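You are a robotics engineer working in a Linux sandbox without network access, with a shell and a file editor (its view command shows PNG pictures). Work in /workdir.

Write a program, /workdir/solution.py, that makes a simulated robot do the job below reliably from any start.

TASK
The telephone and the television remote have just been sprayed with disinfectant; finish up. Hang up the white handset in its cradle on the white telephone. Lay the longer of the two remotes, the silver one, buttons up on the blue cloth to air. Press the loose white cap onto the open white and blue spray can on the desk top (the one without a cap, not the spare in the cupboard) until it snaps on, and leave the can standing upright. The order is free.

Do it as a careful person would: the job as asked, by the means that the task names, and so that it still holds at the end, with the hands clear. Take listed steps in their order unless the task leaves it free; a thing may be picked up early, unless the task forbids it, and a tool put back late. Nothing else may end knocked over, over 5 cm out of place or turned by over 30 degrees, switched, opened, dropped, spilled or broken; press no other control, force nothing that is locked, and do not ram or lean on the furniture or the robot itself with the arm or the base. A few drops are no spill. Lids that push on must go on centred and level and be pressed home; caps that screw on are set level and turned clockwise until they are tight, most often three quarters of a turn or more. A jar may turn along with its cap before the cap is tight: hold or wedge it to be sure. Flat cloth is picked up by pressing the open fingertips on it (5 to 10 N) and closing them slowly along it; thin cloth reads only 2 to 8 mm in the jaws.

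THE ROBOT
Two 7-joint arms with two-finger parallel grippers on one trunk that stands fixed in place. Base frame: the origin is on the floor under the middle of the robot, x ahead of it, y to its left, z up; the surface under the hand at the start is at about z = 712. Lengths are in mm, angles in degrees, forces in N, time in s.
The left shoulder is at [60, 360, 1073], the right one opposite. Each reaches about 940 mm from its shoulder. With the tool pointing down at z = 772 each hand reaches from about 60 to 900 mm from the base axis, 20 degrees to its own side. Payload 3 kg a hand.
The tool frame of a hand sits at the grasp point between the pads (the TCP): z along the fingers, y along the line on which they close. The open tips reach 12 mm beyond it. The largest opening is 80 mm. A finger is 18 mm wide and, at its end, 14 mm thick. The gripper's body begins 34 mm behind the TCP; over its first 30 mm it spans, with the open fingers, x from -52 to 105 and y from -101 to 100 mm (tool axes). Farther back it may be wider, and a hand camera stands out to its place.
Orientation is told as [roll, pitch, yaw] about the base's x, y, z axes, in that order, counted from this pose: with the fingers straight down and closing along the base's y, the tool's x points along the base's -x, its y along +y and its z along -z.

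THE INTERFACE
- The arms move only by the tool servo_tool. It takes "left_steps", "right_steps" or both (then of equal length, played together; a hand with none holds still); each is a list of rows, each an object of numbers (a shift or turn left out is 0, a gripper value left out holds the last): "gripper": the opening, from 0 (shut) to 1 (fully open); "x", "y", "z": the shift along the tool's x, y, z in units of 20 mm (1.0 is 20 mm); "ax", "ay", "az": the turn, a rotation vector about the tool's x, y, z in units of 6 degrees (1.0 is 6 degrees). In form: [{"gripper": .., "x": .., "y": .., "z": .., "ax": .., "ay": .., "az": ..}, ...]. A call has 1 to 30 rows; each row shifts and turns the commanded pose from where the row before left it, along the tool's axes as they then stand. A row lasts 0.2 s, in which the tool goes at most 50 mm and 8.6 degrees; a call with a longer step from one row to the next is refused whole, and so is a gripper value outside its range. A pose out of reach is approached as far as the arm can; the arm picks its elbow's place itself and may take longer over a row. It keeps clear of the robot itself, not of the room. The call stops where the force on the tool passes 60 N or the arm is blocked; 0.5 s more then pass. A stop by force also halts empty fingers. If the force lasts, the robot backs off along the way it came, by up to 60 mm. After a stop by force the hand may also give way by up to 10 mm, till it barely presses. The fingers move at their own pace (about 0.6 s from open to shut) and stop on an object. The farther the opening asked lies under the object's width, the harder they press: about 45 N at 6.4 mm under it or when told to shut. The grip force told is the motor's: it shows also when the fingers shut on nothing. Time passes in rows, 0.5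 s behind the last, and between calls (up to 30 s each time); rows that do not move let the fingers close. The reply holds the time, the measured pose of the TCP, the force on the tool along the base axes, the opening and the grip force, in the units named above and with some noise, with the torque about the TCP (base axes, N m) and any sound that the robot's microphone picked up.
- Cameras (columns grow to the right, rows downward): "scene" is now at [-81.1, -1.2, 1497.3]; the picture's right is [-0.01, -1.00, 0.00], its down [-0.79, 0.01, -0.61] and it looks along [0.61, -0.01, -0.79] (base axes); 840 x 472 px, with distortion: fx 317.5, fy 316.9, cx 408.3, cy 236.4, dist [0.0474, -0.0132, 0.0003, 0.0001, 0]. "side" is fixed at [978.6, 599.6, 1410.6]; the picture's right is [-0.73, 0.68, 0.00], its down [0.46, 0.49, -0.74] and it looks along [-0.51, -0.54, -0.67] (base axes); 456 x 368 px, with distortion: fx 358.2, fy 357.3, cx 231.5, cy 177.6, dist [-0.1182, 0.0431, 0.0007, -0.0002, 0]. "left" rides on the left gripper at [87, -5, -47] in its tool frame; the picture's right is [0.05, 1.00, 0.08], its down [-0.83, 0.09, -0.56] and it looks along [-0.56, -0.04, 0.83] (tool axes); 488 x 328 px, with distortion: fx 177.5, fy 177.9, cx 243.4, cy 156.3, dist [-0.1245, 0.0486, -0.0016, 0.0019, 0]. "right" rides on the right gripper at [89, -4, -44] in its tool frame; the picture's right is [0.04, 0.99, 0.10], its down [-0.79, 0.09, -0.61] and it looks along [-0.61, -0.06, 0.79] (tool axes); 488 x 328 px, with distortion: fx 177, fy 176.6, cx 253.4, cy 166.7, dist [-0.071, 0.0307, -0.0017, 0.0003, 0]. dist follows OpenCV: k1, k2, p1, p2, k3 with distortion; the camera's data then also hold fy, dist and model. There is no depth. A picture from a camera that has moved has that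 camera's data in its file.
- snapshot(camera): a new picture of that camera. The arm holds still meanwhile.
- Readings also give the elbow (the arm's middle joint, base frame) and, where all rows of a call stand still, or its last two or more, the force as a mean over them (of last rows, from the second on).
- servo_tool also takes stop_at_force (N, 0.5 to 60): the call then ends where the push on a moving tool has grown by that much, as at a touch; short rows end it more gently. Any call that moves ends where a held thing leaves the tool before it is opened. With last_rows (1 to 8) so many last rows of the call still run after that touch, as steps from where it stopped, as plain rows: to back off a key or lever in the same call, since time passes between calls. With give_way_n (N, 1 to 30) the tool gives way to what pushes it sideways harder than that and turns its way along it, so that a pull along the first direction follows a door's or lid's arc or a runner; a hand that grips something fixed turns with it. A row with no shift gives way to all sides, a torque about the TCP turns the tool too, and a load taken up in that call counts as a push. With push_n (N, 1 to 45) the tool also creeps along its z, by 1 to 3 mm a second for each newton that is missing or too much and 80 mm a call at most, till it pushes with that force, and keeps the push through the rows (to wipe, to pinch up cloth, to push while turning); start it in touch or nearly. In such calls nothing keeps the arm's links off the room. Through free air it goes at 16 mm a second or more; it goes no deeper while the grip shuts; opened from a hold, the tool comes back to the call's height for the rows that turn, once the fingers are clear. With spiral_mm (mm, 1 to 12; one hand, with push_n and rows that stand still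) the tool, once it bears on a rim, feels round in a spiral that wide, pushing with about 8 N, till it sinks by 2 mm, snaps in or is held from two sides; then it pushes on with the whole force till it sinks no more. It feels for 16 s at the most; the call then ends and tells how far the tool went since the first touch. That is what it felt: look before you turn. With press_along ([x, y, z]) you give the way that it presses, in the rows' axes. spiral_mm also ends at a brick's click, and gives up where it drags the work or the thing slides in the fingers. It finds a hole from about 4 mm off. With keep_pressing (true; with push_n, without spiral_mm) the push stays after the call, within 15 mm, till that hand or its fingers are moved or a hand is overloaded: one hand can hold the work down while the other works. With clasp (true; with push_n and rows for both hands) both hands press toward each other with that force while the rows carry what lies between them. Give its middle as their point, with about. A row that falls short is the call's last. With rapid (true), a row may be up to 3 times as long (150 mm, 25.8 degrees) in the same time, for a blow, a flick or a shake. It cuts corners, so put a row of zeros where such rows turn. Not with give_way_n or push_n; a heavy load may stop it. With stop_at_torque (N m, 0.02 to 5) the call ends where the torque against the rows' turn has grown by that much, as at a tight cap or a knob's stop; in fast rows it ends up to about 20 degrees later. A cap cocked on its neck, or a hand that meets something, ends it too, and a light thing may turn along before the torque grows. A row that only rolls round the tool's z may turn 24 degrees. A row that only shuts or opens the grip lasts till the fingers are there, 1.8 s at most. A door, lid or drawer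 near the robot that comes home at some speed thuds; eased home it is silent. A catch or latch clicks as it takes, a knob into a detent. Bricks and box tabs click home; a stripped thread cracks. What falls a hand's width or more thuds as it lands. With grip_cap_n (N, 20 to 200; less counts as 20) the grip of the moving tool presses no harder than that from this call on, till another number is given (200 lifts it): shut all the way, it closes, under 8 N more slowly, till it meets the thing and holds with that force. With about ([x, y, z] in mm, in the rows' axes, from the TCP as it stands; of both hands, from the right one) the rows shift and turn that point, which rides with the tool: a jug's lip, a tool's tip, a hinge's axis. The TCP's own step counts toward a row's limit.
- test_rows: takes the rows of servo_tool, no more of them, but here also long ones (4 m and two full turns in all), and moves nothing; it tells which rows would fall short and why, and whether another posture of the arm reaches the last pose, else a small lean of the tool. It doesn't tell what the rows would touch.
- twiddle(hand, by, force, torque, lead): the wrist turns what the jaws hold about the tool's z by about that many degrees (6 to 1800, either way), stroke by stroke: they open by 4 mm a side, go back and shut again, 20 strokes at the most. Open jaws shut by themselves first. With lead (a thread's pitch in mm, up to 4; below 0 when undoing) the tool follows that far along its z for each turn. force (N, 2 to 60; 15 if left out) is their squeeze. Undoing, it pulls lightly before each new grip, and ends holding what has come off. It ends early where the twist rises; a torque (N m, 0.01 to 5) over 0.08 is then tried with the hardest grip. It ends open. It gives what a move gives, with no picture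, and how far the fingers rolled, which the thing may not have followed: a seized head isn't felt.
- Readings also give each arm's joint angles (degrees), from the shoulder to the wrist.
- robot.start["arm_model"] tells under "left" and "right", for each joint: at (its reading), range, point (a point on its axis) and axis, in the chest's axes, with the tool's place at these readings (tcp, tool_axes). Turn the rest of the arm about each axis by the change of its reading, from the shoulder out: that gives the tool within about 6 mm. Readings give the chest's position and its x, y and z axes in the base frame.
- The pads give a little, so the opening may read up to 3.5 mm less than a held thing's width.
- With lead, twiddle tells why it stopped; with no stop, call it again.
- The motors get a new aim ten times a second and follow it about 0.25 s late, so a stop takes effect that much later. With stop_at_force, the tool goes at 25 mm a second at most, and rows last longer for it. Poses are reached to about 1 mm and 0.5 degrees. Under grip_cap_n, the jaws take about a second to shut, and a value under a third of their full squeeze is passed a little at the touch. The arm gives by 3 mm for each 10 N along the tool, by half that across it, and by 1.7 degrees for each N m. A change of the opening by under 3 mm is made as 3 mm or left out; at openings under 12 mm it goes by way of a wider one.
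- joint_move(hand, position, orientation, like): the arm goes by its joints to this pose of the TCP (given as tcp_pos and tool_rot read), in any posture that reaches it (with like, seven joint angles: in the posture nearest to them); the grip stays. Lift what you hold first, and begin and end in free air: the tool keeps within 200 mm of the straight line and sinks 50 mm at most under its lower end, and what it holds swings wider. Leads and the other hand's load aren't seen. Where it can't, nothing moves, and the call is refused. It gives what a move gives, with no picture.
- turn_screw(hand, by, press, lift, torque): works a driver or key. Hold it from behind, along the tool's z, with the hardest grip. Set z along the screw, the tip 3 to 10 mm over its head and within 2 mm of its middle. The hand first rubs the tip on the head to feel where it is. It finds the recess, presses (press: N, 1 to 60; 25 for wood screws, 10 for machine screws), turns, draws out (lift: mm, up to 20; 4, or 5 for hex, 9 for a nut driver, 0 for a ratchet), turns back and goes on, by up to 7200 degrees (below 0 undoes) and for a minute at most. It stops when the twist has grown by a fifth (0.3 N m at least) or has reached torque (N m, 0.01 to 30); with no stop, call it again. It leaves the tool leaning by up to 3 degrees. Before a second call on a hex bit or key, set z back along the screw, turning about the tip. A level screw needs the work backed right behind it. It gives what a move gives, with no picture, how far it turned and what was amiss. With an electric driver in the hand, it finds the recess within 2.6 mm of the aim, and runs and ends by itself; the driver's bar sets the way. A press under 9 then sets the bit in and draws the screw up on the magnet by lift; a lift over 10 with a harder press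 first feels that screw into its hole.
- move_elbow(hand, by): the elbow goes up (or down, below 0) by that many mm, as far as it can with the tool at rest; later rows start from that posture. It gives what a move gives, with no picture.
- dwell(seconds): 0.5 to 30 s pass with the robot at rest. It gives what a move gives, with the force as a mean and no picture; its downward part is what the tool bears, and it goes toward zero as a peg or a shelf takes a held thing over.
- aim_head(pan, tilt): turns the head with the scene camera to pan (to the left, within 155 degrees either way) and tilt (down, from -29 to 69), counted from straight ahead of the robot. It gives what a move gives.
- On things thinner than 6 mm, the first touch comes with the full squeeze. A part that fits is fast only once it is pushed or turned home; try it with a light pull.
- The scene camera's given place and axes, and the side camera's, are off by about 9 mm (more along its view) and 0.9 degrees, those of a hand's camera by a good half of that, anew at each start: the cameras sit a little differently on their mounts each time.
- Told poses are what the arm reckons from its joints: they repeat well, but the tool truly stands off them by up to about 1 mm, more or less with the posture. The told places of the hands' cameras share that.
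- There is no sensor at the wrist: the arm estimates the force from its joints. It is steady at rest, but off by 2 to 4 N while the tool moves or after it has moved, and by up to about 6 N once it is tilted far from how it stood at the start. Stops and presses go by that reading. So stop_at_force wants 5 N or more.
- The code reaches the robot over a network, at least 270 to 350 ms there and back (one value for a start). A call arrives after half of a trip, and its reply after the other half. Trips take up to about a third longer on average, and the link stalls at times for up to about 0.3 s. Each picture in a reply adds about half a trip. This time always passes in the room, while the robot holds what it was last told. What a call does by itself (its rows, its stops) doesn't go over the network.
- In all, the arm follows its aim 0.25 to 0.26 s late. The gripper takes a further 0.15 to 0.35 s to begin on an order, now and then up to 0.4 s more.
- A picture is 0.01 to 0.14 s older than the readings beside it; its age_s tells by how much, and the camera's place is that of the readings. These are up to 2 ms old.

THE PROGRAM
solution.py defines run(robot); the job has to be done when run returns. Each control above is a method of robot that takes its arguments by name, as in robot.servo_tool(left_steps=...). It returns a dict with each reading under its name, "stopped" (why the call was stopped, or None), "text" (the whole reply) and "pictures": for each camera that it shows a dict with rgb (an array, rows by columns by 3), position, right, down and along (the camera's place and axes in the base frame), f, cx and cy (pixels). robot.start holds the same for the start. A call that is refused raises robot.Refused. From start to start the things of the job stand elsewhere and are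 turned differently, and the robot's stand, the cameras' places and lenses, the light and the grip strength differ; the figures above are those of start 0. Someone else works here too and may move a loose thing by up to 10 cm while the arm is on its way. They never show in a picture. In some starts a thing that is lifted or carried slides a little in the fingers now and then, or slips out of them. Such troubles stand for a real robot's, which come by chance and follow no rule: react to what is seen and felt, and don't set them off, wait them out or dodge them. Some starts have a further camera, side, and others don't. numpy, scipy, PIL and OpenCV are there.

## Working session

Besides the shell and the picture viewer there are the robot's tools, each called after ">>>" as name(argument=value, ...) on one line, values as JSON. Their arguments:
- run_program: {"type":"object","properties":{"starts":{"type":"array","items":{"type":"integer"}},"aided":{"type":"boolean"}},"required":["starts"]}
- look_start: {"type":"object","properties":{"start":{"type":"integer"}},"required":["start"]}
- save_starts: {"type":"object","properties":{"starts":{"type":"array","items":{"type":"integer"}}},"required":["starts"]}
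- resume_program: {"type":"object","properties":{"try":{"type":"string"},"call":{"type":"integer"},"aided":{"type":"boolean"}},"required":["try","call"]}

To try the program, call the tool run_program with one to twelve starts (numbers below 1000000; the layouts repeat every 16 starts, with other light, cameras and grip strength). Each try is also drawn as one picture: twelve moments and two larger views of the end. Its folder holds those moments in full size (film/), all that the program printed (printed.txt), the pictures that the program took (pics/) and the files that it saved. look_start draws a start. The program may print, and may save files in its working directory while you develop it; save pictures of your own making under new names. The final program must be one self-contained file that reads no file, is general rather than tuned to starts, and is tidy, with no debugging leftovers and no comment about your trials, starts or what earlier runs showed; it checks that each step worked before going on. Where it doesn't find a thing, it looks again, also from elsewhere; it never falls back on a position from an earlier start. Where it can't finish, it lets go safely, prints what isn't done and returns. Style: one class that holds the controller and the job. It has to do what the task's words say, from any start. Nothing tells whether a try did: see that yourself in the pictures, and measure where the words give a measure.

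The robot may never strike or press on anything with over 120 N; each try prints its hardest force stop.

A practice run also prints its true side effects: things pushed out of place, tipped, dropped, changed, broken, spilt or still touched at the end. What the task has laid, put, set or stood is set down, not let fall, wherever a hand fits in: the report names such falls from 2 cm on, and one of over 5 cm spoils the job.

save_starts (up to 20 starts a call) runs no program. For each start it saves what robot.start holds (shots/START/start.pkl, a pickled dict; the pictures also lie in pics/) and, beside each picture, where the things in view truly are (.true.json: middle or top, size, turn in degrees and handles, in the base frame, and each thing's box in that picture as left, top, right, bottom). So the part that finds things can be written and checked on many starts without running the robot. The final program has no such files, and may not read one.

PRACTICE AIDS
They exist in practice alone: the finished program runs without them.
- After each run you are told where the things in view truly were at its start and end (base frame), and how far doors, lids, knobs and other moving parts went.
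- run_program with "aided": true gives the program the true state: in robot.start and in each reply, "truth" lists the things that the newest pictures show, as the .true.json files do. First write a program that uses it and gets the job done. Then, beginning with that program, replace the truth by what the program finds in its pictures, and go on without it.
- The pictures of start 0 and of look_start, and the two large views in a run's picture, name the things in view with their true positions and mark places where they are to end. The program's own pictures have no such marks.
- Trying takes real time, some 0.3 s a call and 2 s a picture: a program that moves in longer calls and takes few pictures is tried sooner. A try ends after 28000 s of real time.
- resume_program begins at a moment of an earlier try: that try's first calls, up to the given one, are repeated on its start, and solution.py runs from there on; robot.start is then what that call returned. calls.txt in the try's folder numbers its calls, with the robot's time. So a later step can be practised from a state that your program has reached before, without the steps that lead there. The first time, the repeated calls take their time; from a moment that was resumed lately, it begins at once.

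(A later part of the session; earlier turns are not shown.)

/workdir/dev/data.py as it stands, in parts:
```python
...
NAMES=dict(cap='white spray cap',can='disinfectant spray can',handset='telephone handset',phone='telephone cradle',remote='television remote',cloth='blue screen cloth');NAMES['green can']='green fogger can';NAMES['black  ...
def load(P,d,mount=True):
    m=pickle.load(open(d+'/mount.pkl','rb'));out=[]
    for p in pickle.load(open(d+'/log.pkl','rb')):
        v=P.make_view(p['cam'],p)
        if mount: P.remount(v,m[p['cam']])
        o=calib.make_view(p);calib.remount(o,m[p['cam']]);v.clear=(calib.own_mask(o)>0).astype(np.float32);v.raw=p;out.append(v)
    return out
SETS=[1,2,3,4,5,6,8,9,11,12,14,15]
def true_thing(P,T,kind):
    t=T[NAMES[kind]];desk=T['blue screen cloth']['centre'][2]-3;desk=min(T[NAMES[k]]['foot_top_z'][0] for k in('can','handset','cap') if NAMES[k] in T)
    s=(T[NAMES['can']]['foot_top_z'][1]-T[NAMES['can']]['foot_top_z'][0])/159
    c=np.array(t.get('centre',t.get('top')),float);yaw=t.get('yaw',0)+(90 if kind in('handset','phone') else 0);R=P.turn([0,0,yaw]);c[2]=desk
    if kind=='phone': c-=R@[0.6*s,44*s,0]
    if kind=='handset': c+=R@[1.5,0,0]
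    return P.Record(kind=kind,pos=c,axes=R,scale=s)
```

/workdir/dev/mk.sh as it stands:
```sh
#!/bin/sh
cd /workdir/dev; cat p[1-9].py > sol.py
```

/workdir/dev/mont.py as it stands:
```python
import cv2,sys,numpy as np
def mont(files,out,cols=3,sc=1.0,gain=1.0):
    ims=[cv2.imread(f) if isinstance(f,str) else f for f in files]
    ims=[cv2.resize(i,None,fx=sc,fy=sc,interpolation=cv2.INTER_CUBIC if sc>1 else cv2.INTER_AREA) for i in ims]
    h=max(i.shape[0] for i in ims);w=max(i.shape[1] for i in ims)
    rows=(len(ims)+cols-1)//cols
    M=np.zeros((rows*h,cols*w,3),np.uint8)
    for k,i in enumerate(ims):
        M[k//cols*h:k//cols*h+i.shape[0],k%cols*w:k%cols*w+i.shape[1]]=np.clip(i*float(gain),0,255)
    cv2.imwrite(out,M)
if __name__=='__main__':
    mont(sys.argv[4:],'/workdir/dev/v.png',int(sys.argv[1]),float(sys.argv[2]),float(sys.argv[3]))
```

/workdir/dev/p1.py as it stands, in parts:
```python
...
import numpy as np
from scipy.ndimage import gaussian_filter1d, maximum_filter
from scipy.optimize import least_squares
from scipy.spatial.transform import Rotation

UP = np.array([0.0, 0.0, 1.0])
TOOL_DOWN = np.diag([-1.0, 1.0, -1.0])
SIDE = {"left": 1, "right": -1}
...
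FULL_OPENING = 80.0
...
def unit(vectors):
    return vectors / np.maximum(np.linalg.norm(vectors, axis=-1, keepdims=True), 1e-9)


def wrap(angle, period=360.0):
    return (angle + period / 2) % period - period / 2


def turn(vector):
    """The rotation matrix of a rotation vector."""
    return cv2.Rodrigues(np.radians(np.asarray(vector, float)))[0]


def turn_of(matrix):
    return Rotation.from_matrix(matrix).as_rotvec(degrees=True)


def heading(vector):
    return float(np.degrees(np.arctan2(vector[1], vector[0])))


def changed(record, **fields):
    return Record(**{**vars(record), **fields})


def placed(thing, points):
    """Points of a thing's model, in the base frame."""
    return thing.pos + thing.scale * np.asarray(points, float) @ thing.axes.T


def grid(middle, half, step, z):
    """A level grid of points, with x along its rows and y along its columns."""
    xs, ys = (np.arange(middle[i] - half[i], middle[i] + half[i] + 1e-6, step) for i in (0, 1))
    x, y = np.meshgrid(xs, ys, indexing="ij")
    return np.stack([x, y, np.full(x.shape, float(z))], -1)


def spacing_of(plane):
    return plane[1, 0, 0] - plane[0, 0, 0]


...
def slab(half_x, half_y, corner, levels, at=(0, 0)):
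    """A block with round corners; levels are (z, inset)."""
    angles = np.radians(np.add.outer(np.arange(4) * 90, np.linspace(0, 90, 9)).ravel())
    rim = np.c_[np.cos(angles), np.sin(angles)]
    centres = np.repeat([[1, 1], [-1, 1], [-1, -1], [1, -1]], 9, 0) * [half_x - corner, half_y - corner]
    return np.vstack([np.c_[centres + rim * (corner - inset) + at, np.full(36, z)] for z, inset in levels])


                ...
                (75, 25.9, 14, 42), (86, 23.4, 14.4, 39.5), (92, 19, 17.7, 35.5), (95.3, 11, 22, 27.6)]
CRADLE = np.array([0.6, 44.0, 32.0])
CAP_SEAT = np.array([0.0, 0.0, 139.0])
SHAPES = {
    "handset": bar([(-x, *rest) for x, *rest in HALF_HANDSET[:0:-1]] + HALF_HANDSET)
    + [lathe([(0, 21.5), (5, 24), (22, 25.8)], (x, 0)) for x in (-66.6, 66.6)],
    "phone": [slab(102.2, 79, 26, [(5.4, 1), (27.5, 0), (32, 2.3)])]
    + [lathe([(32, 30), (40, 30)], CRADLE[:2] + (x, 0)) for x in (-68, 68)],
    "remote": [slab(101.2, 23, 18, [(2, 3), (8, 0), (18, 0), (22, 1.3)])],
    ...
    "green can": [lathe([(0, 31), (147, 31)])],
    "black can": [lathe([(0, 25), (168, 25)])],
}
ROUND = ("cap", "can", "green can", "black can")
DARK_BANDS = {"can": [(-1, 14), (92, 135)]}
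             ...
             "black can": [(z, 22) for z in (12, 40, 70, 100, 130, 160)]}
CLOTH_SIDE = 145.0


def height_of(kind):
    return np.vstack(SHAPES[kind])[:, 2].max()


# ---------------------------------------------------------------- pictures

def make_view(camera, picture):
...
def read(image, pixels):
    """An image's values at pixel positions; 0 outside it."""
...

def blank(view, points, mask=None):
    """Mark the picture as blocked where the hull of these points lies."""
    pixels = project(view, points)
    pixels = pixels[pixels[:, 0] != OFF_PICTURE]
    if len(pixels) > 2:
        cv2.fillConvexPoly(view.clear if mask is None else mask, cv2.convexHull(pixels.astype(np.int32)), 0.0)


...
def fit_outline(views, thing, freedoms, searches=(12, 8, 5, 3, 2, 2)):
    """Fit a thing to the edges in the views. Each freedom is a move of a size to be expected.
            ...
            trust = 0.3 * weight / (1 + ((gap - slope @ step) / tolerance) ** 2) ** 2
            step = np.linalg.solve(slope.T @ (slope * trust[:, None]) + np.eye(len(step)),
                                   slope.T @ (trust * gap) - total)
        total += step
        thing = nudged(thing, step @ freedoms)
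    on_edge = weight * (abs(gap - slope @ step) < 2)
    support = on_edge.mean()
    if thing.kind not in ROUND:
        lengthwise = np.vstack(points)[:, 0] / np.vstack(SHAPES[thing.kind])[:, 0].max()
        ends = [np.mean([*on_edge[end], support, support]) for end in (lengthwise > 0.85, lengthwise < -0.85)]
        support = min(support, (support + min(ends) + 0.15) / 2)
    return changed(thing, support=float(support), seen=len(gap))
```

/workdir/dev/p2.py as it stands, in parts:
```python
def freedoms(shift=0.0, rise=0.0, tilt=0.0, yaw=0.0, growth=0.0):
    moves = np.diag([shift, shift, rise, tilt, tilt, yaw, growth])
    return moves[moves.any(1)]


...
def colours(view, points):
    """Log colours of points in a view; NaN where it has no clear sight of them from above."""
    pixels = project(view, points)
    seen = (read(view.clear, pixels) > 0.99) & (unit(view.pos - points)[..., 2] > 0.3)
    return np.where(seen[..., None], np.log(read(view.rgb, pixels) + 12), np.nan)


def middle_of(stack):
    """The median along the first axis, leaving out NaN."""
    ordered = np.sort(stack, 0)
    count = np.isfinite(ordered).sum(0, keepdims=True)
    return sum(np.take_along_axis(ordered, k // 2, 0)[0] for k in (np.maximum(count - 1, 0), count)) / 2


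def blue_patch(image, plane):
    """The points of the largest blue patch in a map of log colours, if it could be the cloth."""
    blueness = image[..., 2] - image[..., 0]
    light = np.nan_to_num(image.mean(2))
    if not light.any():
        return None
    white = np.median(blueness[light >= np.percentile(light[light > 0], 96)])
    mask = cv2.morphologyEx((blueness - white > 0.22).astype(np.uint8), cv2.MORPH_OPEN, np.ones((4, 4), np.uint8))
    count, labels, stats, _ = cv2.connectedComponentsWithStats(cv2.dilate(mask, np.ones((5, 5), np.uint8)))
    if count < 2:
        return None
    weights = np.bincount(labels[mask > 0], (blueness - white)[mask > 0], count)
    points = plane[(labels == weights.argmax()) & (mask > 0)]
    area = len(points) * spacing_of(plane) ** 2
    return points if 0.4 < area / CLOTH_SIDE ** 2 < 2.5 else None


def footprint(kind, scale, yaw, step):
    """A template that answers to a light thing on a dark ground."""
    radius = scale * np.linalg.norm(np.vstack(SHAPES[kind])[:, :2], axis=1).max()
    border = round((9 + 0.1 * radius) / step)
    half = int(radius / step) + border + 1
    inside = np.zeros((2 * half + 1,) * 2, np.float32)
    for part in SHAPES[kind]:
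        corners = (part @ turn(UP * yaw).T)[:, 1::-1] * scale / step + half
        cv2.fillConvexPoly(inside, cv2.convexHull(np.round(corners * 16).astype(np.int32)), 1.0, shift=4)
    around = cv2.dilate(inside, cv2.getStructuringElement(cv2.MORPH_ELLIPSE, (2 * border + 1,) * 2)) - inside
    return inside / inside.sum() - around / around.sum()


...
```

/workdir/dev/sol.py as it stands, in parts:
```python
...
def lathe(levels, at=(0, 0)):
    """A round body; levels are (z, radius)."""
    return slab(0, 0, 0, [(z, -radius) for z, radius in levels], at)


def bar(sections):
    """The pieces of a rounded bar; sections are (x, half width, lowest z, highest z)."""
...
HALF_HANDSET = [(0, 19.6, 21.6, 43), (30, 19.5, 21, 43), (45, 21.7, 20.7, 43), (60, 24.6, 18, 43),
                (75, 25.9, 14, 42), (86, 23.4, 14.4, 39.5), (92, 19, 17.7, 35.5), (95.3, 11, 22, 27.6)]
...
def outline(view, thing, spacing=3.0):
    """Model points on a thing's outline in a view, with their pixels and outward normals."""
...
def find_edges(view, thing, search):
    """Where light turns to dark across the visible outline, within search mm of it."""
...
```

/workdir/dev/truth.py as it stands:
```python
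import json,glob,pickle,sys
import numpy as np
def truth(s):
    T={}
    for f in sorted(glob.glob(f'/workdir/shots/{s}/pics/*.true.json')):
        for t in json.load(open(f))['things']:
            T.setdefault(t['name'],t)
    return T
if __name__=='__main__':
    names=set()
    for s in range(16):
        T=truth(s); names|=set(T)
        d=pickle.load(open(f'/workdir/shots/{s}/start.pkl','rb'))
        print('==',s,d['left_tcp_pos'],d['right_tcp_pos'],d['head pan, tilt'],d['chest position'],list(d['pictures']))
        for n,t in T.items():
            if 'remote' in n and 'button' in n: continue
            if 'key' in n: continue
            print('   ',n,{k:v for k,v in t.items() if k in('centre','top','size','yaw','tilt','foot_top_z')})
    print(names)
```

```bash
cd /workdir/dev && cat >> p2.py <<'E'


def without(view, thing):
    """The view with this thing marked as blocking it."""
    view = changed(view, clear=view.clear.copy())
    for part in SHAPES[thing.kind]:
        blank(view, placed(thing, part + 1.5 * unit(part - part.mean(0))))
    return view


def turned_round(thing):
    return changed(thing, axes=thing.axes @ turn(UP * 180))


def lightness(views, thing, points):
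    """The log brightness at points of a thing's model, as the darker views have it."""
    tones = np.array([colours(view, placed(thing, points)).mean(1) for view in views])
    seen = np.isfinite(tones).any(0)
    return np.nanpercentile(tones[:, seen], 30, axis=0).mean() if seen.any() else np.nan


def right_way_round(views, thing):
    """Tell a thing's two ends apart: the handset's by its cord, the phone's by its display."""
    if thing.kind not in LIGHTER_END:
        return thing
    if thing.kind == "handset":
        views = [without(view, thing) for view in views]
    this, other = (lightness(views, way, LIGHTER_END[thing.kind]) for way in (thing, turned_round(thing)))
    return changed(turned_round(thing) if other > this else thing, lead=abs(other - this))
E
python3 - <<'E'
s=open('p1.py').read()
s=s.replace('CLOTH_SIDE = 145.0\n','''LIGHTER_END = {"handset": [(x, y, 17) for x in (-100, -104, -108, -112) for y in (-2, 2)],
               "phone": [(x, y, 32) for x in (-62, -74) for y in (15, 25, 35, 45, 55)]}
CLOTH_SIDE = 145.0
''').replace('def blank(view, points, mask=None):','def blank(view, points):').replace('view.clear if mask is None else mask','view.clear')
open('p1.py','w').write(s)
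E
./mk.sh; cat > t5.py <<'E'
import sol,time
from sol import *
from data import *
from mont import mont
from truth import truth
ims=[]
for s in SETS:
    d=f'/workdir/runs/008_start{s}'
    A=load(sol,d);V=[v for v in A if v.raw['tag']=='survey'];T=A[-1].raw['truth'];out=[]
    for kind in ('handset','phone'):
        tt=true_thing(sol,T,kind);f=fit_outline(V,tt,freedoms(5,1,0,3))
        r=right_way_round(V,f);out.append(f"{kind} {r.axes[:,0]@tt.axes[:,0]:.0f} {r.lead:.2f}")
        if kind=='handset':
            G=placed(f,grid((0,0),(140,45),0.8,17));m=middle_of([colours(v,G) for v in V]);ims.append(np.clip((np.exp(np.nan_to_num(m))-12)*1.5,0,255).astype(np.uint8)[::-1,::-1,::-1])
    cl=T['blue screen cloth']['centre'];G=grid((cl[0]+200,cl[1]-200),(400,620),4,cl[2])
    p=blue_patch(middle_of([colours(v,G) for v in V]),G);r=cv2.minAreaRect(p[:,:2].astype(np.float32))
    print(s,*out,p.mean(0)-cl,np.array(r[0])-cl[:2],np.array(r[1])/tt.scale,round(wrap(r[2]-T['blue screen cloth']['yaw'],90)))
mont(ims,'v.png',12)
o=[]
for s in list(range(33))+[34,46,62]:
    d=pickle.load(open(f'/workdir/shots/{s}/start.pkl','rb'));v=make_view('scene',d['pictures']['scene']);T=truth(s)
    if 'blue screen cloth' not in T: continue
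    cl=T['blue screen cloth']['centre'];G=grid((650,0),(450,800),4,cl[2]);p=blue_patch(colours(v,G),G)
    o.append(f"{s}:{None if p is None else np.linalg.norm(p.mean(0)-cl).round()}")
print(*o)
E
python3 t5.py
```

```text
Traceback (most recent call last):
  File "/workdir/dev/t5.py", line 17, in <module>
    print(s,*out,p.mean(0)-cl,np.array(r[0])-cl[:2],np.array(r[1])/tt.scale,round(wrap(r[2]-T['blue screen cloth']['yaw'],90)))
                                                                                            ~~~~~~~~~~~~~~~~~~~~~~^^^^^^^
KeyError: 'yaw'
```

View /workdir/dev/v.png

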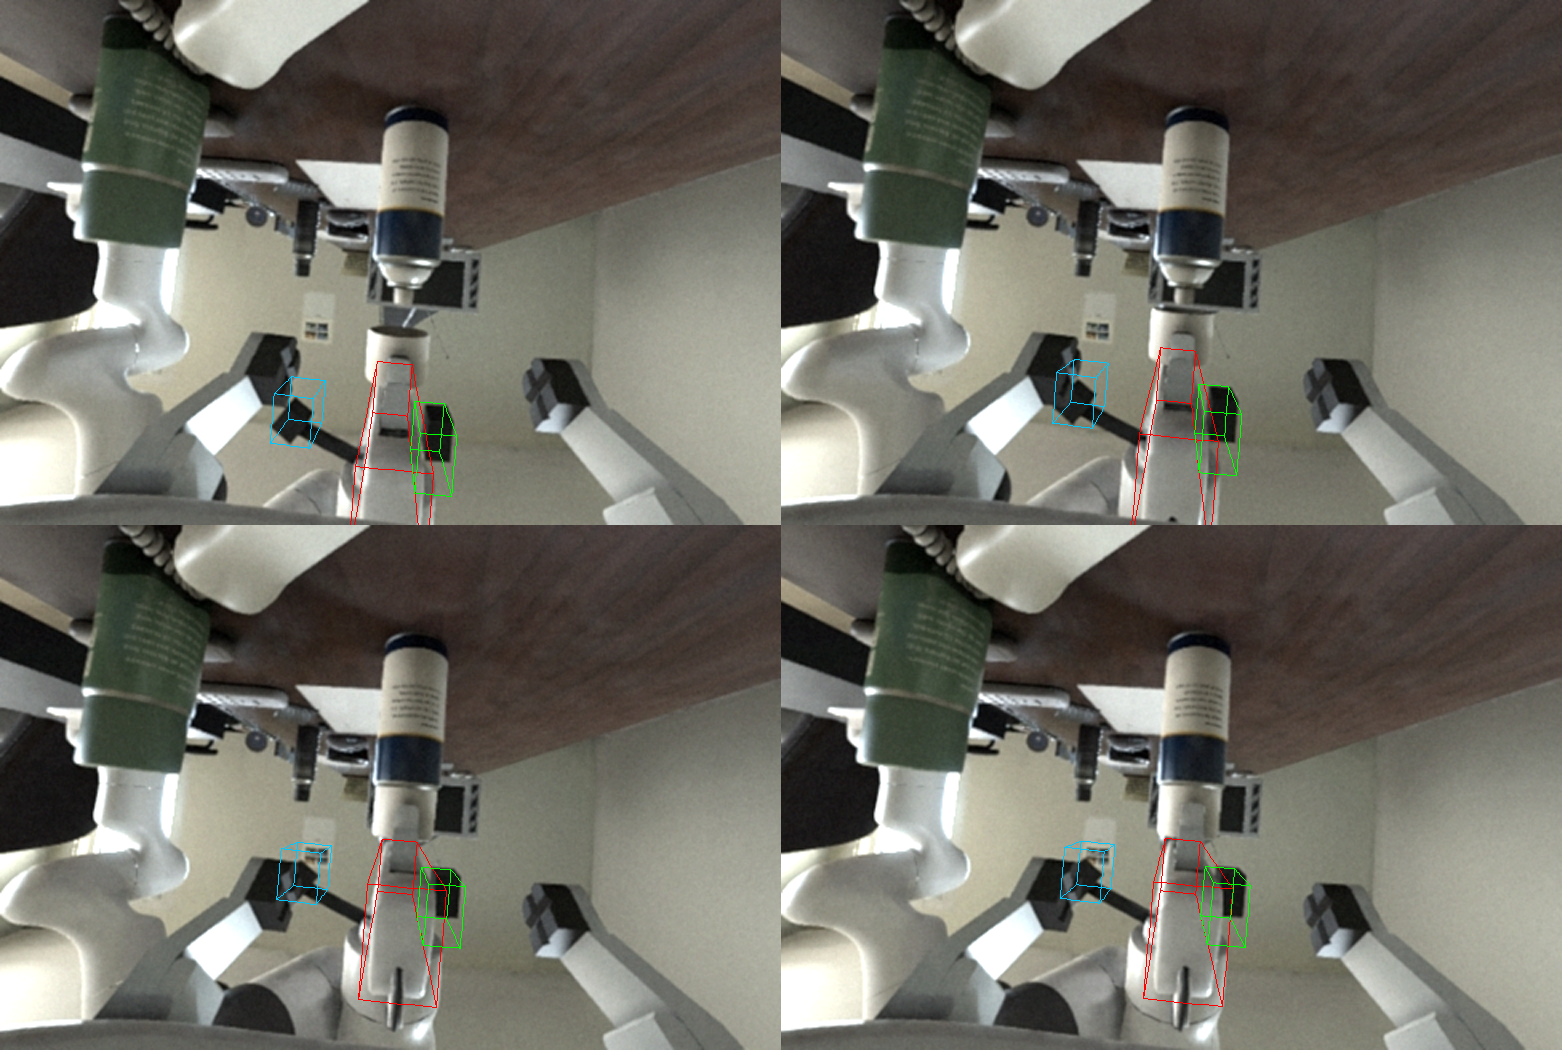

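```bash
cd /workdir/dev && sed -i "s/-T\['blue screen cloth'\]\['yaw'\]//" t5.py && python3 t5.py
```

```text
1 handset 1 0.45 phone 1 0.25 [3.26 4.07 0.  ] [3.82 3.78] [161.05 156.18] 6
2 handset 1 0.44 phone 1 0.41 [4.21 3.79 0.  ] [4. 2.] [157.17 153.52] 0
3 handset 1 0.15 phone 1 0.32 [3.04 6.08 0.  ] [2. 4.] [150.11 154.06] 0
4 handset 1 0.28 phone 1 0.32 [4.97 3.59 0.  ] [4.68 3.13] [156.87 151.88] 4
5 handset 1 0.69 phone 1 0.33 [4.28 4.03 0.  ] [4. 4.] [152.96 152.96] 0
6 handset 1 0.18 phone 1 0.28 [3.99 5.24 0.  ] [4. 6.] [148.16 151.77] 0
8 handset 1 0.18 phone 1 0.33 [6.44 5.14 0.  ] [6. 4.] [148.4  151.93] 0
9 handset 1 0.52 phone 1 0.32 [5.55 4.9  0.  ] [4.63 4.36] [151.07 155.19] -2
11 handset 1 0.82 phone 1 0.37 [4.43 3.77 0.  ] [3.75 3.3 ] [152.84 156.75] -5
12 handset 1 1.02 phone 1 0.25 [5.53 6.01 0.  ] [4.86 4.26] [150.65 156.95] -5
14 handset 1 0.75 phone 1 0.39 [6.72 4.98 0.  ] [6. 6.] [147.32 147.32] 0
15 handset 1 0.46 phone 1 0.35 [2.07 5.12 0.  ] [2. 4.] [145.83 149.89] 0
0:14.0 1:14.0 2:9.0 3:9.0 4:18.0 5:14.0 6:34.0 7:None 8:17.0 9:19.0 10:28.0 11:11.0 12:28.0 13:18.0 14:35.0 15:13.0 16:22.0 17:19.0 18:None 19:27.0 20:29.0 21:28.0 22:9.0 23:17.0 24:24.0 25:13.0 26:24.0 27:17.0 28:20.0 29:16.0 30:9.0 31:7.0 32:19.0 34:14.0 46:12.0 62:16.0
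```

View /workdir/dev/v.png

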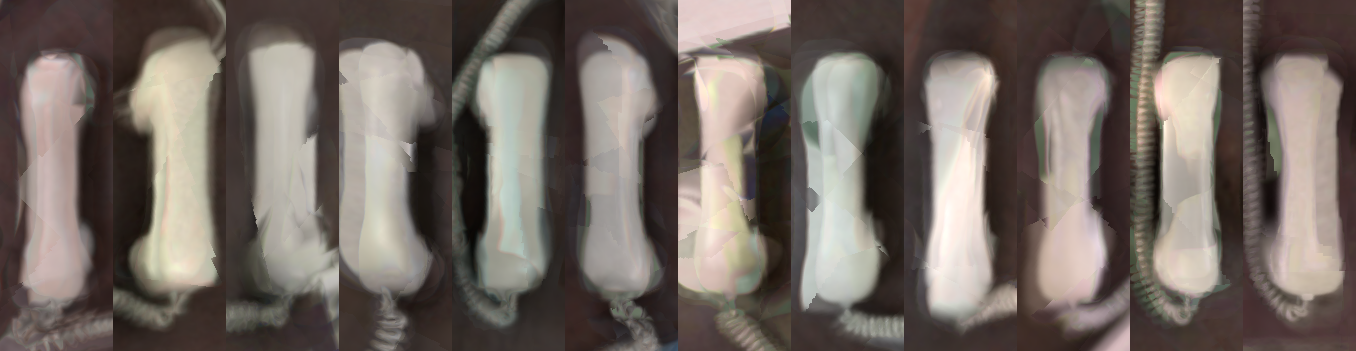

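```bash
cd /workdir/dev && sed -i 's/np.ones((4, 4), np.uint8)/np.ones((5, 5), np.uint8)/' p2.py && ./mk.sh && cat > sf2.py <<'E'
import sol
from sol import *
from data import *
from mont import mont
def handset(q):
    xs=[-q[0],-92,-86,-75,-60,-45,-30,30,45,60,75,86,92,q[1]];n=14
    return bar(list(zip(xs,q[2:2+n],q[2+n:2+2*n],q[2+2*n:2+3*n])))+[lathe([(0,q[-8+4*k]),(5,q[-7+4*k]),(22,q[-6+4*k])],(s*q[-5+4*k],0)) for k,s in enumerate((-1,1))]
H=np.array(HALF_HANDSET[:0:-1]+HALF_HANDSET[1:]);q=np.r_[95.3,95.3,H[:,1],H[:,2],H[:,3],21.5,24,25.8,66.6,21.5,24,25.8,66.6];q0=q.copy()
V=load(sol,'/workdir/runs/006_start0');t=true_thing(sol,V[0].raw['truth'],'handset');t.scale=1.
groups=[([V[i] for i in(5,6,7,9,4,8,2,3,15)],t)]
for s in (1,5,6,9,11,12,14,15):
    A=load(sol,f'/workdir/runs/008_start{s}');t=true_thing(sol,A[-1].raw['truth'],'handset')
    groups.append((sorted(A,key=lambda v:np.linalg.norm(v.pos-t.pos))[:5],t))
tr=[g[1] for g in groups]
for it in range(10):
    SHAPES['handset']=handset(q);groups=[(vs,fit_outline(vs,t,freedoms(2,0.5*(k>0),0,2,0.01*(k>0)),(3,))) for k,(vs,t) in enumerate(groups)]
    E=[(v,t,find_edges(v,t,3 if it<6 else 2)) for vs,t in groups for v in vs];E=[e for e in E if e[2] is not None]
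    def dist(v,t,e):
        _,px,n=outline(v,t,1.0);k=np.linalg.norm(e.pixels[:,None]-px[None],axis=2).argmin(1)
        return ((px[k]-e.pixels)*n[k]).sum(1)/e.noise
    base=np.concatenate([dist(*e) for e in E]);A=[]
    for k in range(len(q)):
        qq=q.copy();qq[k]+=0.5;SHAPES['handset']=handset(qq);A.append(np.clip((np.concatenate([dist(*e) for e in E])-base)/0.5,-4,4))
    A=np.array(A).T;b=np.concatenate([e.gap/e.noise for _,_,e in E]);w=np.concatenate([e.weight for _,_,e in E])/(1+(b/2.5)**2)**2
    q=q+np.linalg.solve(A.T@(A*w[:,None])+np.eye(len(q))*8,A.T@(w*b)-2*(q-q0))
    print(it,np.mean([t.support for _,t in groups]).round(3),end='; ')
SHAPES['handset']=handset(q)
print();print(q[:2],q[2:44].reshape(3,-1).T.round(1).tolist(),q[-8:])
for (vs,t),u in zip(groups,tr):
    a=fit_outline(vs,t,freedoms(2,.5,0,2),(3,2));b=fit_outline(vs,turned_round(t),freedoms(2,.5,0,2),(3,2));print(((a.pos-u.pos)@u.axes+[1.5,0,0]).round(1),round(a.scale/u.scale,3),round(a.support,2),round(b.support,2))
E
time python3 sf2.py
```

```text
0 0.965; 1 0.972; 2 0.971; 3 0.972; 4 0.972; 5 0.972; 6 0.971; 7 0.97; 8 0.971; 9 0.971; 
[94.89 95.25] [[10.6, 23.0, 30.5], [18.2, 17.1, 35.7], [23.1, 14.0, 39.7], [25.8, 13.8, 42.6], [24.6, 17.5, 43.2], [21.7, 19.6, 43.8], [19.4, 21.0, 43.5], [19.4, 20.8, 43.5], [21.6, 20.4, 43.3], [24.6, 18.0, 43.1], [25.8, 14.5, 42.3], [23.5, 14.3, 39.8], [18.9, 17.5, 35.5], [11.5, 20.9, 29.7]] [21.2  23.74 25.85 66.45 21.51 23.75 25.57 66.81]
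[ 1.5 -0.8 -0. ] 1.0 0.99 0.98
[ 1.5 -1.1  0. ] 0.999 0.99 0.98
[ 1.7  0.1 -1.7] 0.994 0.97 0.97
[ 2.2 -0.4 -1. ] 0.997 0.98 0.98
[ 2.2 -0.  -0. ] 0.998 0.99 0.97
[ 2.1  0.6 -0.6] 0.998 0.98 0.98
[ 2.3 -0.6  0.3] 0.993 0.97 0.97
[ 2.  -0.   1.1] 0.99 0.9 0.9
[2.5 0.9 1.4] 0.989 0.98 0.97
real	1m41.280s
user	1m41.610s
sys	0m0.472s
```

```bash
cd /workdir/dev && python3 - <<'E'
s=open('p2.py').read()
i=s.index('def right_way_round(')
s=s[:i]+'''def right_way_round(views, thing):
    """Tell a thing's two ends apart: the handset's by its cord, the phone's by its display."""
    ways = (thing, turned_round(thing))
    if thing.kind == "handset":
        views = [without(view, thing) for view in views]
        tones = np.array([[lightness(views, way, [(x, y, 17) for x in (-100, -103, -106, -110)])
                           for y in (0, -16, 16)] for way in ways])
        merits = tones[:, 0] - 0.6 * np.fmin(tones[:, 1], tones[:, 2])
    elif thing.kind == "phone":
        merits = [-lightness(views, way, [(x, y, 32) for x in (62, 74) for y in (-15, -28, -42, -55)]) for way in ways]
    else:
        merits = [1.0, 0.0]
    return changed(ways[int(merits[1] > merits[0])], sure=bool(abs(merits[0] - merits[1]) > 0.2), lead=merits[0] - merits[1])
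'''
open('p2.py','w').write(s)
s=open('p1.py').read()
i=s.index('LIGHTER_END');j=s.index('CLOTH_SIDE =')
s=s[:i]+s[j:]
open('p1.py','w').write(s)
E
./mk.sh; cat > t5.py <<'E'
import sol,time
from sol import *
from data import *
for s in SETS:
    d=f'/workdir/runs/008_start{s}'
    A=load(sol,d);V=[v for v in A if v.raw['tag']=='survey'];T=A[-1].raw['truth'];out=[]
    tt=true_thing(sol,T,'handset');f=fit_outline(V,tt,freedoms(5,1,0,3))
    N=sorted(A,key=lambda v:np.linalg.norm(v.pos-f.pos))
    print(s,*[f"{right_way_round(W,f).lead:.2f}" for W in (V,A,N[:4],N[:3]+[A[0]])],end=' | ')
E
python3 t5.py
```

```text
1 0.28 0.31 0.64 0.56 | 2 0.46 0.40 0.37 0.31 | 3 0.47 0.43 0.65 0.70 | 4 0.47 0.47 0.83 0.69 | 5 0.79 0.80 0.95 0.66 | 6 0.57 0.38 0.78 0.78 | 8 0.31 0.27 0.40 0.19 | 9 0.83 0.40 0.85 0.73 | 11 0.74 0.57 0.74 0.76 | 12 0.90 0.47 0.44 0.87 | 14 0.59 0.56 0.85 0.63 | 15 0.38 0.32 0.21 0.28 | 
```

```bash
cd /workdir/dev && python3 - <<'E'
s=open('p1.py').read()
s=s.replace('''    "black can": [lathe([(0, 25), (168, 25)])],
''','''    "black can": [lathe([(0, 30), (168, 30)])],
    "cloth": [slab(CLOTH_SIDE / 2, CLOTH_SIDE / 2, 2, [(0, 0), (3, 0)])],
''').replace('CLOTH_SIDE = 145.0\n','').replace('CRADLE = np.array','CLOTH_SIDE = 145.0\nCRADLE = np.array')
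s=s.replace('''def grid(middle''','''def raised(pose, height):
    return changed(pose, pos=pose.pos + UP * height)


def at_height(pose, z):
    return raised(pose, z - pose.pos[2])


def relative(frame, pose):
    """A pose as seen from another."""
    return changed(pose, pos=(pose.pos - frame.pos) @ frame.axes, axes=frame.axes.T @ pose.axes)


def carried(frame, pose):
    """A pose given relative to another, in the base frame."""
    return changed(pose, pos=frame.pos + frame.axes @ pose.pos, axes=frame.axes @ pose.axes)


def level_distance(a, b):
    return float(np.linalg.norm(a[:2] - b[:2]))


def lean_of(thing):
    return float(np.degrees(np.arccos(np.clip(thing.axes[2, 2], -1, 1))))


def grid(middle''')
open('p1.py','w').write(s)
s=open('p2.py').read()
i=s.index('def blue_patch');j=s.index('def footprint')
s=s[:i]+'''def top_view(views, plane):
    """How much lighter than the desk, and how much bluer than white, each point of a plane is."""
    image = middle_of([colours(view, plane) for view in views])
    light, blue = image.mean(2), image[..., 2] - image[..., 0]
    if np.isnan(light).all():
        return light, blue
    return light - np.nanpercentile(light, 25), blue - np.median(blue[light >= np.nanpercentile(light, 98.5)])


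def find_cloth(views, plane, scale):
    """The cloth: the largest blue patch, whose pieces may be parted by what lies on it."""
    step = spacing_of(plane)
    _, blue = top_view(views, plane)
    mask = binary_opening(blue > 0.22, iterations=round(8 / step))
    labels, count = label(maximum_filter(mask, round(70 / step)))
    if not count:
        return None
    points = plane[mask & (labels == np.bincount(labels[mask], blue[mask]).argmax())]
    if not 0.3 < len(points) * (step / CLOTH_SIDE / scale) ** 2 < 2:
        return None
    middle, _, yaw = cv2.minAreaRect(points[:, :2].astype(np.float32))
    return Record(kind="cloth", pos=np.array([*middle, plane[0, 0, 2]]), axes=turn(UP * yaw), scale=scale)


'''+s[j:]
s=s.replace(", lead=merits[0] - merits[1])",")")
s+='''

def shows_buttons(views, remote):
    keys = [(x, y, 23) for x in (41, 59) for y in (-10.5, 10.5)]
    face = [(x, 0, 22) for x in (50, 68, 72, 90)]
    return any(lightness(views, way, face) - lightness(views, way, keys) > 0.15
               for way in (remote, turned_round(remote)))
'''
open('p2.py','w').write(s)
s=open('p1.py').read().replace("import gaussian_filter1d, maximum_filter","import binary_opening, gaussian_filter1d, label, maximum_filter");open('p1.py','w').write(s)
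E
cat > p3.py <<'E'


# ---------------------------------------------------------------- the arms

SHOULDER = {hand: np.array([60.0, 360.0 * side, 1073.0]) for hand, side in SIDE.items()}
FLANGE_BACK, WRIST_OFFSET, LIMB_RADIUS = 207.0, 88.0, 62.0
EASY_STRETCH, FULL_STRETCH = 675.0, 714.0
PALM = ((-22, -102, -110), (22, 102, -34))
HAND_BOXES = [PALM, ((-54, -48, -110), (32, 48, -49)), ((30, -28, -115), (106, 22, -36)),
              ((-60, -60, -210), (60, 60, -105))]
GRIPS = {
    "handset": Record(width=38, levels=(31,), shifts=(0, -15, 15, -28, 28, -40, 40), pitches=(0, 10, 18, 25, 32)),
    "remote": Record(width=46.5, levels=(15,), shifts=(0, -15, 15, -30, 30), pitches=(0, 10, 20)),
    "cap": Record(width=53.5, levels=(26, 31), shifts=(0,), pitches=(0, -15, 15, 25, 35, 45)),
}
FINGER_ROOM = 22.0


def tool_pose(pos, yaw, pitch=0.0, roll=0.0):
    return Record(pos=np.array(pos, float), axes=turn(UP * yaw) @ turn([0, pitch, 0]) @ turn([roll, 0, 0]) @ TOOL_DOWN)


def angles_of(hand, pose):
    """Yaw, pitch and roll, with the yaw counted within the range that the wrist turns through."""
    roll, pitch, yaw = Rotation.from_matrix(pose.axes @ TOOL_DOWN).as_euler("xyz", degrees=True)
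    midway = heading(pose.pos - SHOULDER[hand]) - 45 * SIDE[hand]
    return np.array([midway + wrap(yaw - midway), pitch, roll])


def arm_at(hand, pose):
    """Where flange and wrist are at a tool pose, how far the arm stretches and its wrist twists."""
    flange = pose.pos - FLANGE_BACK * pose.axes[:, 2]
    inward = unit((SHOULDER[hand] - flange) @ pose.axes * [1, 1, 0])
    wrist = flange + WRIST_OFFSET * pose.axes @ inward
    return Record(flange=flange, wrist=wrist, stretch=np.linalg.norm(wrist - SHOULDER[hand]),
                  twist=abs(wrap(heading(inward) + 45 * SIDE[hand])))


def drawn_in(hand, pose, stretch=FULL_STRETCH - 10):
    """The pose, shifted level toward the shoulder as far as is needed to reach it."""
    for _ in range(4):
        excess = max(arm_at(hand, pose).stretch - stretch, 0)
        pose = changed(pose, pos=pose.pos + excess * unit((SHOULDER[hand] - pose.pos) * [1, 1, 0]))
    return pose


def between(hand, start, end, shares):
    """Tool poses at these shares of the way from start to end."""
    first, last = angles_of(hand, start), angles_of(hand, end)
    return [tool_pose(start.pos + share * (end.pos - start.pos), *(first + share * (last - first)))
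            for share in shares]


def rows_through(poses):
    steps = [relative(a, b) for a, b in zip(poses, poses[1:])]
    return [dict(zip(("x", "y", "z", "ax", "ay", "az"), np.r_[step.pos / 20, turn_of(step.axes) / 6].tolist()))
            for step in steps]


def finger_boxes(opening):
    return [((-10, opening / 2, -34), (10, opening / 2 + 18, 12)), ((-10, -opening / 2 - 18, -34), (10, -opening / 2, 12))]


def corners_of(box, margin=0.0):
    return np.array(list(product(*zip(np.subtract(box[0], margin), np.add(box[1], margin)))))


def gap_between(frame, boxes, points):
    """The least distance between points and boxes that are given relative to a frame."""
    local = ((points - frame.pos) @ frame.axes)[:, None]
    low, high = np.array(boxes).transpose(1, 0, 2)
    outside = np.maximum(np.maximum(low - local, local - high), 0)
    return float(np.sqrt((outside * outside).sum(2).min(initial=1e6)))


def box_of(thing):
    return [thing.scale * BOUNDS[thing.kind]]


def surface_of(thing):
    """Points that stand for a thing when keeping clear of it."""
    points = []
    for part in SHAPES[thing.kind]:
        rim = cv2.convexHull(part[:, :2].astype(np.float32))[:, 0]
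        rim = np.vstack([rim, rim[:1]])
        run = np.r_[0, np.cumsum(np.linalg.norm(np.diff(rim, axis=0), axis=1))]
        rim = np.column_stack([np.interp(np.arange(0, run[-1], 14), run, column) for column in rim.T])
        top = part[:, 2].max()
        rings = [(1, z) for z in np.arange(top, part[:, 2].min(), -30)] + [(0.6, top), (0.2, top)]
        points += [np.c_[rim.mean(0) + size * (rim - rim.mean(0)), np.full(len(rim), z)] for size, z in rings]
    points = np.vstack(points)
    return placed(thing, points[np.unique(np.round(points / 12), axis=0, return_index=True)[1]])


def clearances(hand, pose, opening, obstacles):
    """How far the hand, the wrist and the forearm stay from each obstacle."""
    arm = arm_at(hand, pose)
    limbs = np.array([arm.flange, *np.linspace(arm.wrist, 0.7 * arm.wrist + 0.3 * SHOULDER[hand], 5)])
    boxes = HAND_BOXES + finger_boxes(opening)
    return np.array([min(gap_between(pose, boxes, points), cdist(limbs, points).min() - LIMB_RADIUS)
                     if level_distance(points[0], pose.pos) < 520 else 500.0 for points in obstacles])


def strain(hand, pose, opening, obstacles):
    """What a tool pose costs in stretch, twist and nearness to things; infinite if it won't do."""
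    arm = arm_at(hand, pose)
    if arm.stretch > FULL_STRETCH or arm.twist > 152:
        return np.inf
    gaps = clearances(hand, pose, opening, obstacles)
    if gaps.min(initial=500) < 5:
        return np.inf
    excesses = np.r_[(arm.stretch - EASY_STRETCH) / 8, (arm.twist - 115) / 20, (28 - gaps) / 5]
    return float((np.maximum(excesses, 0) ** 2).sum())


def opening_for(thing):
    return min(GRIPS[thing.kind].width * thing.scale + FINGER_ROOM, FULL_OPENING)


def grasps_of(thing):
    """The ways to hold a thing: tool poses relative to it, each with a hand and a cost."""
    grip = GRIPS[thing.kind]
    own = surface_of(relative(thing, thing))
    yaws = range(0, 360, 20 if thing.kind in ROUND else 180)
    grasps = [changed(tool_pose(np.array([shift, 0, level]) * thing.scale, yaw, pitch), hand=hand,
                      cost=(pitch / 12) ** 2 + (shift / 14) ** 2 + (level - grip.levels[0]) / 3)
              for hand, yaw, level, shift, pitch in product(SIDE, yaws, grip.levels, grip.shifts, grip.pitches)]
    return [grasp for grasp in grasps if gap_between(grasp, HAND_BOXES, own) > 1.5]


def workable(thing, grasps, obstacles):
    """The grasps that work on a thing where it lies, cheapest first."""
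    rated = [changed(grasp, cost=grasp.cost + strain(grasp.hand, carried(thing, grasp), opening_for(thing), obstacles))
             for grasp in grasps]
    return sorted((grasp for grasp in rated if grasp.cost < np.inf), key=lambda grasp: grasp.cost)


def transfers(thing, grasps, goals, obstacles, slack=15.0):
    """The cheapest ways to take a thing by one of its workable grasps to one of the goals."""
    found, best = [], np.inf
    for grasp, goal in product(grasps, goals):
        if grasp.cost + goal.cost > best + slack:
            continue
        end = carried(goal, grasp)
        cost = grasp.cost + goal.cost + strain(grasp.hand, end, opening_for(thing), obstacles)
        if cost < np.inf:
            swing = angles_of(grasp.hand, end)[0] - angles_of(grasp.hand, carried(thing, grasp))[0]
            cost += (swing / (45 if thing.kind == "handset" else 90)) ** 2
            found.append(Record(grasp=grasp, goal=goal, cost=cost))
            best = min(best, cost)
    return sorted(found, key=lambda way: way.cost)


def relays(thing, grasps, goal, stops, obstacles):
    """Ways to take a thing to a stop from which a new grasp can take it to the goal."""
    finishing = workable(goal, grasps_of(thing), obstacles)
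    firsts, seconds = ([g for hand in SIDE for way in (1, -1) for g in
                        [g for g in group if g.hand == hand and way * g.axes[1, 1] >= 0][:3]]
                       for group in (grasps, finishing))
    found = []
    for stop in stops:
        onward = transfers(goal, seconds, [stop], obstacles, 0)
        there = transfers(thing, firsts, [stop], obstacles, 0) if onward else []
        found += [changed(way, cost=way.cost + onward[0].cost) for way in there[:1]]
    return sorted(found, key=lambda way: way.cost)
E
python3 - <<'E'
s=open('/workdir/dev/p1.py').read()
s=s.replace("from scipy.spatial.transform","from scipy.spatial.distance import cdist\nfrom scipy.spatial.transform")
s=s.replace('''

def height_of(kind):
    return np.vstack(SHAPES[kind])[:, 2].max()
''','')
s=s.replace('ROUND = (','BOUNDS = {kind: np.array([np.vstack(parts).min(0), np.vstack(parts).max(0)]) for kind, parts in SHAPES.items()}\nROUND = (')
s=s.replace("np.vstack(SHAPES[thing.kind])[:, 0].max()","BOUNDS[thing.kind][1, 0]")
open('/workdir/dev/p1.py','w').write(s)
s=open('/workdir/dev/p2.py').read().replace("height_of(kind)","BOUNDS[kind][1, 2]");open('/workdir/dev/p2.py','w').write(s)
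E
./mk.sh; cat > t6.py <<'E'
import sol,time
from sol import *
from data import *
from truth import truth
def desc(w,t):
    g=w.grasp;a=carried(t,g);b=carried(w.goal,g)
    return f"{g.hand} c{w.cost:.0f} sh{g.pos[0]:.0f} z{g.pos[2]:.0f} {angles_of(g.hand,a)[:2].round()}->{angles_of(g.hand,b)[0]:.0f} st{arm_at(g.hand,a).stretch:.0f}/{arm_at(g.hand,b).stretch:.0f} to {w.goal.pos[:2].round()}"
for s in range(16):
    T=truth(s+16)|truth(s)
    if s in SETS: T=pickle.load(open(f'/workdir/runs/008_start{s}/log.pkl','rb'))[-1]['truth']
    W={k:true_thing(sol,T,k) for k in SHAPES if NAMES[k] in T}
    for kind,base in(('handset','phone'),('cap','can'),('remote','cloth')):
        t0=time.time()
        if kind not in W: continue
        t=W[kind];obs=[surface_of(o) for k,o in W.items() if k not in(kind,'cloth')];b=W[base]
        seat={'phone':CRADLE,'can':CAP_SEAT,'cloth':UP*3}[base]
        goals=[changed(t,pos=placed(b,seat),axes=b.axes@turn(UP*y),cost=0) for y in ([0] if kind=='handset' else range(0,360,20))]
        G=workable(t,grasps_of(t),obs);ways=transfers(t,G,goals,obs,3);tag=''
        if not ways and G:
            hull=cv2.convexHull(np.array([o.pos[:2] for o in W.values()],np.float32));al=np.vstack(obs+[surface_of(W['cloth'])])
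            stops=[changed(t,pos=p,axes=turn(UP*y),cost=(level_distance(p,t.pos)+level_distance(p,b.pos))/200) for p in grid(b.pos,(400,600),35,t.pos[2]).reshape(-1,3) if cv2.pointPolygonTest(hull,p[:2],False)>0 for y in range(0,360,30)]
            stops=[q for q in stops if gap_between(q,box_of(q),al)>15];tag=f'RELAY {len(stops)}'
            ways=relays(t,G,goals[0],stops,obs)
        print(s,kind,len(G),tag,desc(ways[0],t) if ways else None,f'{time.time()-t0:.1f}s')
        W[kind]=goals[0]
E
python3 t6.py
```

```text
0 handset 78  left c5 sh0 z31 [-145.    0.]->-181 st504/526 to [665. 323.] 0.0s
0 remote 60  right c0 sh0 z15 [175.   0.]->180 st282/553 to [379. 176.] 0.2s
1 handset 81  left c13 sh0 z30 [-136.    0.]->4 st557/513 to [647. 380.] 0.1s
1 cap 169  right c8 sh0 z26 [-6.  0.]->-29 st466/533 to [586. -31.] 0.7s
1 remote 60  left c0 sh0 z15 [-11.   0.]->-20 st523/309 to [380. 214.] 0.2s
2 handset 0  None 0.0s
2 cap 116  right c8 sh0 z28 [-19.   0.]->-8 st231/581 to [ 722. -347.] 0.3s
2 remote 15  right c0 sh0 z16 [21.  0.]->20 st245/363 to [385. -58.] 0.1s
3 handset 33 RELAY 486 right c8 sh0 z31 [-14.   0.]->0 st659/663 to [688.  30.] 1.1s
3 cap 143  left c8 sh0 z26 [1. 0.]->0 st367/632 to [ 582. -136.] 0.6s
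3 remote 60  left c0 sh0 z15 [-162.    0.]->-180 st550/320 to [384. 165.] 0.2s
4 handset 0  None 0.0s
4 cap 135  right c8 sh0 z29 [-1.  0.]->18 st364/532 to [ 667. -313.] 0.4s
4 remote 30  right c0 sh0 z17 [87.  0.]->80 st362/493 to [500.  15.] 0.1s
5 handset 40  left c14 sh28 z31 [-80.   0.]->-175 st430/511 to [618. 307.] 0.0s
5 cap 58  left c12 sh0 z26 [ -2. -15.]->9 st370/580 to [660. -11.] 0.2s
5 remote 60  left c0 sh0 z15 [2. 0.]->-0 st574/317 to [351. 135.] 0.2s
6 handset 31  left c12 sh-17 z34 [-209.   18.]->-182 st654/688 to [906. 279.] 0.0s
6 cap 136  right c26 sh0 z34 [201.  45.]->200 st400/681 to [898. -63.] 0.2s
6 remote 43  right c0 sh0 z17 [10.  0.]->20 st428/630 to [588. 122.] 0.1s
7 handset 19 RELAY 560 right c5 sh0 z34 [55.  0.]->30 st652/652 to [719. -28.] 0.8s
7 remote 32  right c0 sh0 z17 [24.  0.]->20 st302/471 to [462.  22.] 0.0s
8 handset 0  None 0.0s
8 cap 170  right c9 sh0 z29 [19.  0.]->28 st474/613 to [ 725. -180.] 0.5s
8 remote 53  right c0 sh0 z17 [21.  0.]->20 st414/619 to [573. 124.] 0.1s
9 handset 3 RELAY 712 right c35 sh43 z34 [44.  0.]->90 st684/665 to [675. 114.] 0.3s
9 cap 111  right c17 sh0 z28 [117.  35.]->170 st477/674 to [ 920. -298.] 0.2s
9 remote 47  right c0 sh0 z16 [-1.  0.]->0 st377/583 to [553.  87.] 0.1s
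10 handset 86  left c3 sh0 z32 [29.  0.]->2 st560/524 to [667. 356.] 0.0s
10 remote 60  left c0 sh0 z15 [-183.    0.]->-180 st563/300 to [381. 192.] 0.2s
11 handset 54  left c46 sh15 z32 [-164.   10.]->-6 st700/687 to [759. 191.] 0.0s
11 cap 158  right c8 sh0 z26 [-26.   0.]->-22 st374/658 to [ 787. -194.] 0.4s
11 remote 36  left c0 sh0 z15 [-106.    0.]->-100 st672/426 to [457.  66.] 0.1s
12 handset 3 RELAY 360 left c86 sh31 z34 [-142.   10.]->-0 st709/657 to [ 574. -102.] 0.2s
12 cap 71  right c20 sh0 z34 [217.  35.]->179 st478/679 to [ 892. -122.] 0.1s
12 remote 58  left c0 sh0 z17 [-0.  0.]->-0 st662/500 to [619. 196.] 0.1s
13 handset 0  None 0.0s
13 remote 17  right c0 sh0 z17 [12.  0.]->20 st343/463 to [484. -13.] 0.0s
14 handset 13 RELAY 404 left c37 sh45 z35 [-90.   0.]->-210 st671/651 to [ 576. -104.] 0.3s
14 cap 84  left c37 sh0 z35 [-186.   45.]->-196 st411/703 to [900.   7.] 0.2s
14 remote 30  right c1 sh-17 z17 [83.  0.]->80 st433/672 to [597. 194.] 0.1s
15 handset 17  left c27 sh-28 z31 [-90.  18.]->-182 st692/490 to [687. 234.] 0.0s
15 cap 125  right c10 sh0 z26 [ 18. -15.]->41 st350/559 to [691. -72.] 0.4s
15 remote 60  right c0 sh0 z15 [7. 0.]->-0 st286/508 to [403.  96.] 0.2s
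```

```bash
cd /workdir/dev && cat > t7.py <<'E'
import sol,time
from sol import *
from data import *
from truth import truth
from mont import mont
ims=[]
def world(s):
    T=truth(s+16)|truth(s)
    if s in SETS: T=pickle.load(open(f'/workdir/runs/008_start{s}/log.pkl','rb'))[-1]['truth']
    return {k:true_thing(sol,T,k) for k in SHAPES if NAMES[k] in T}
if __name__=='__main__':
  for s in (2,4,8,13,9,12,14,7):
    W=world(s);im=np.zeros((420,480,3),np.uint8);px=lambda P:(np.c_[(420-P[:,1]),(1080-P[:,0])]*0.55).astype(np.int32)
    for k,t in W.items():
        for part in SHAPES[k]: cv2.polylines(im,[cv2.convexHull(px(placed(t,part)))],True,(255,255,255) if 'green' not in k else (0,255,0))
    t=W['handset'];cv2.circle(im,tuple(px(placed(t,[(-105,0,0)]))[0]),4,(0,255,255),-1)
    for h in SIDE:
        r=np.sqrt(714**2-(t.pos[2]+31+207-1073)**2)+88;cv2.circle(im,tuple(px(SHOULDER[h][None])[0]),int(r*0.55),(0,0,255))
    cv2.putText(im,f"{s} s{t.scale:.2f}",(5,20),0,0.7,(0,255,255));ims.append(im);print(s,t.pos,round(heading(t.axes[:,0])))
  mont(ims,'v.png',4)
E
python3 t7.py
```

```text
2 [930.39 153.45 775.  ] 75
4 [ 877.73 -159.31  792.  ] -61
8 [ 839.64 -148.46  802.  ] -104
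13 [814.48 -14.74 796.  ] 10
9 [808.92 -54.04 770.  ] -136
12 [841.82  88.08 776.  ] -142
14 [774.   59.5 796. ] 90
7 [743.86 -82.77 782.  ] 55
```

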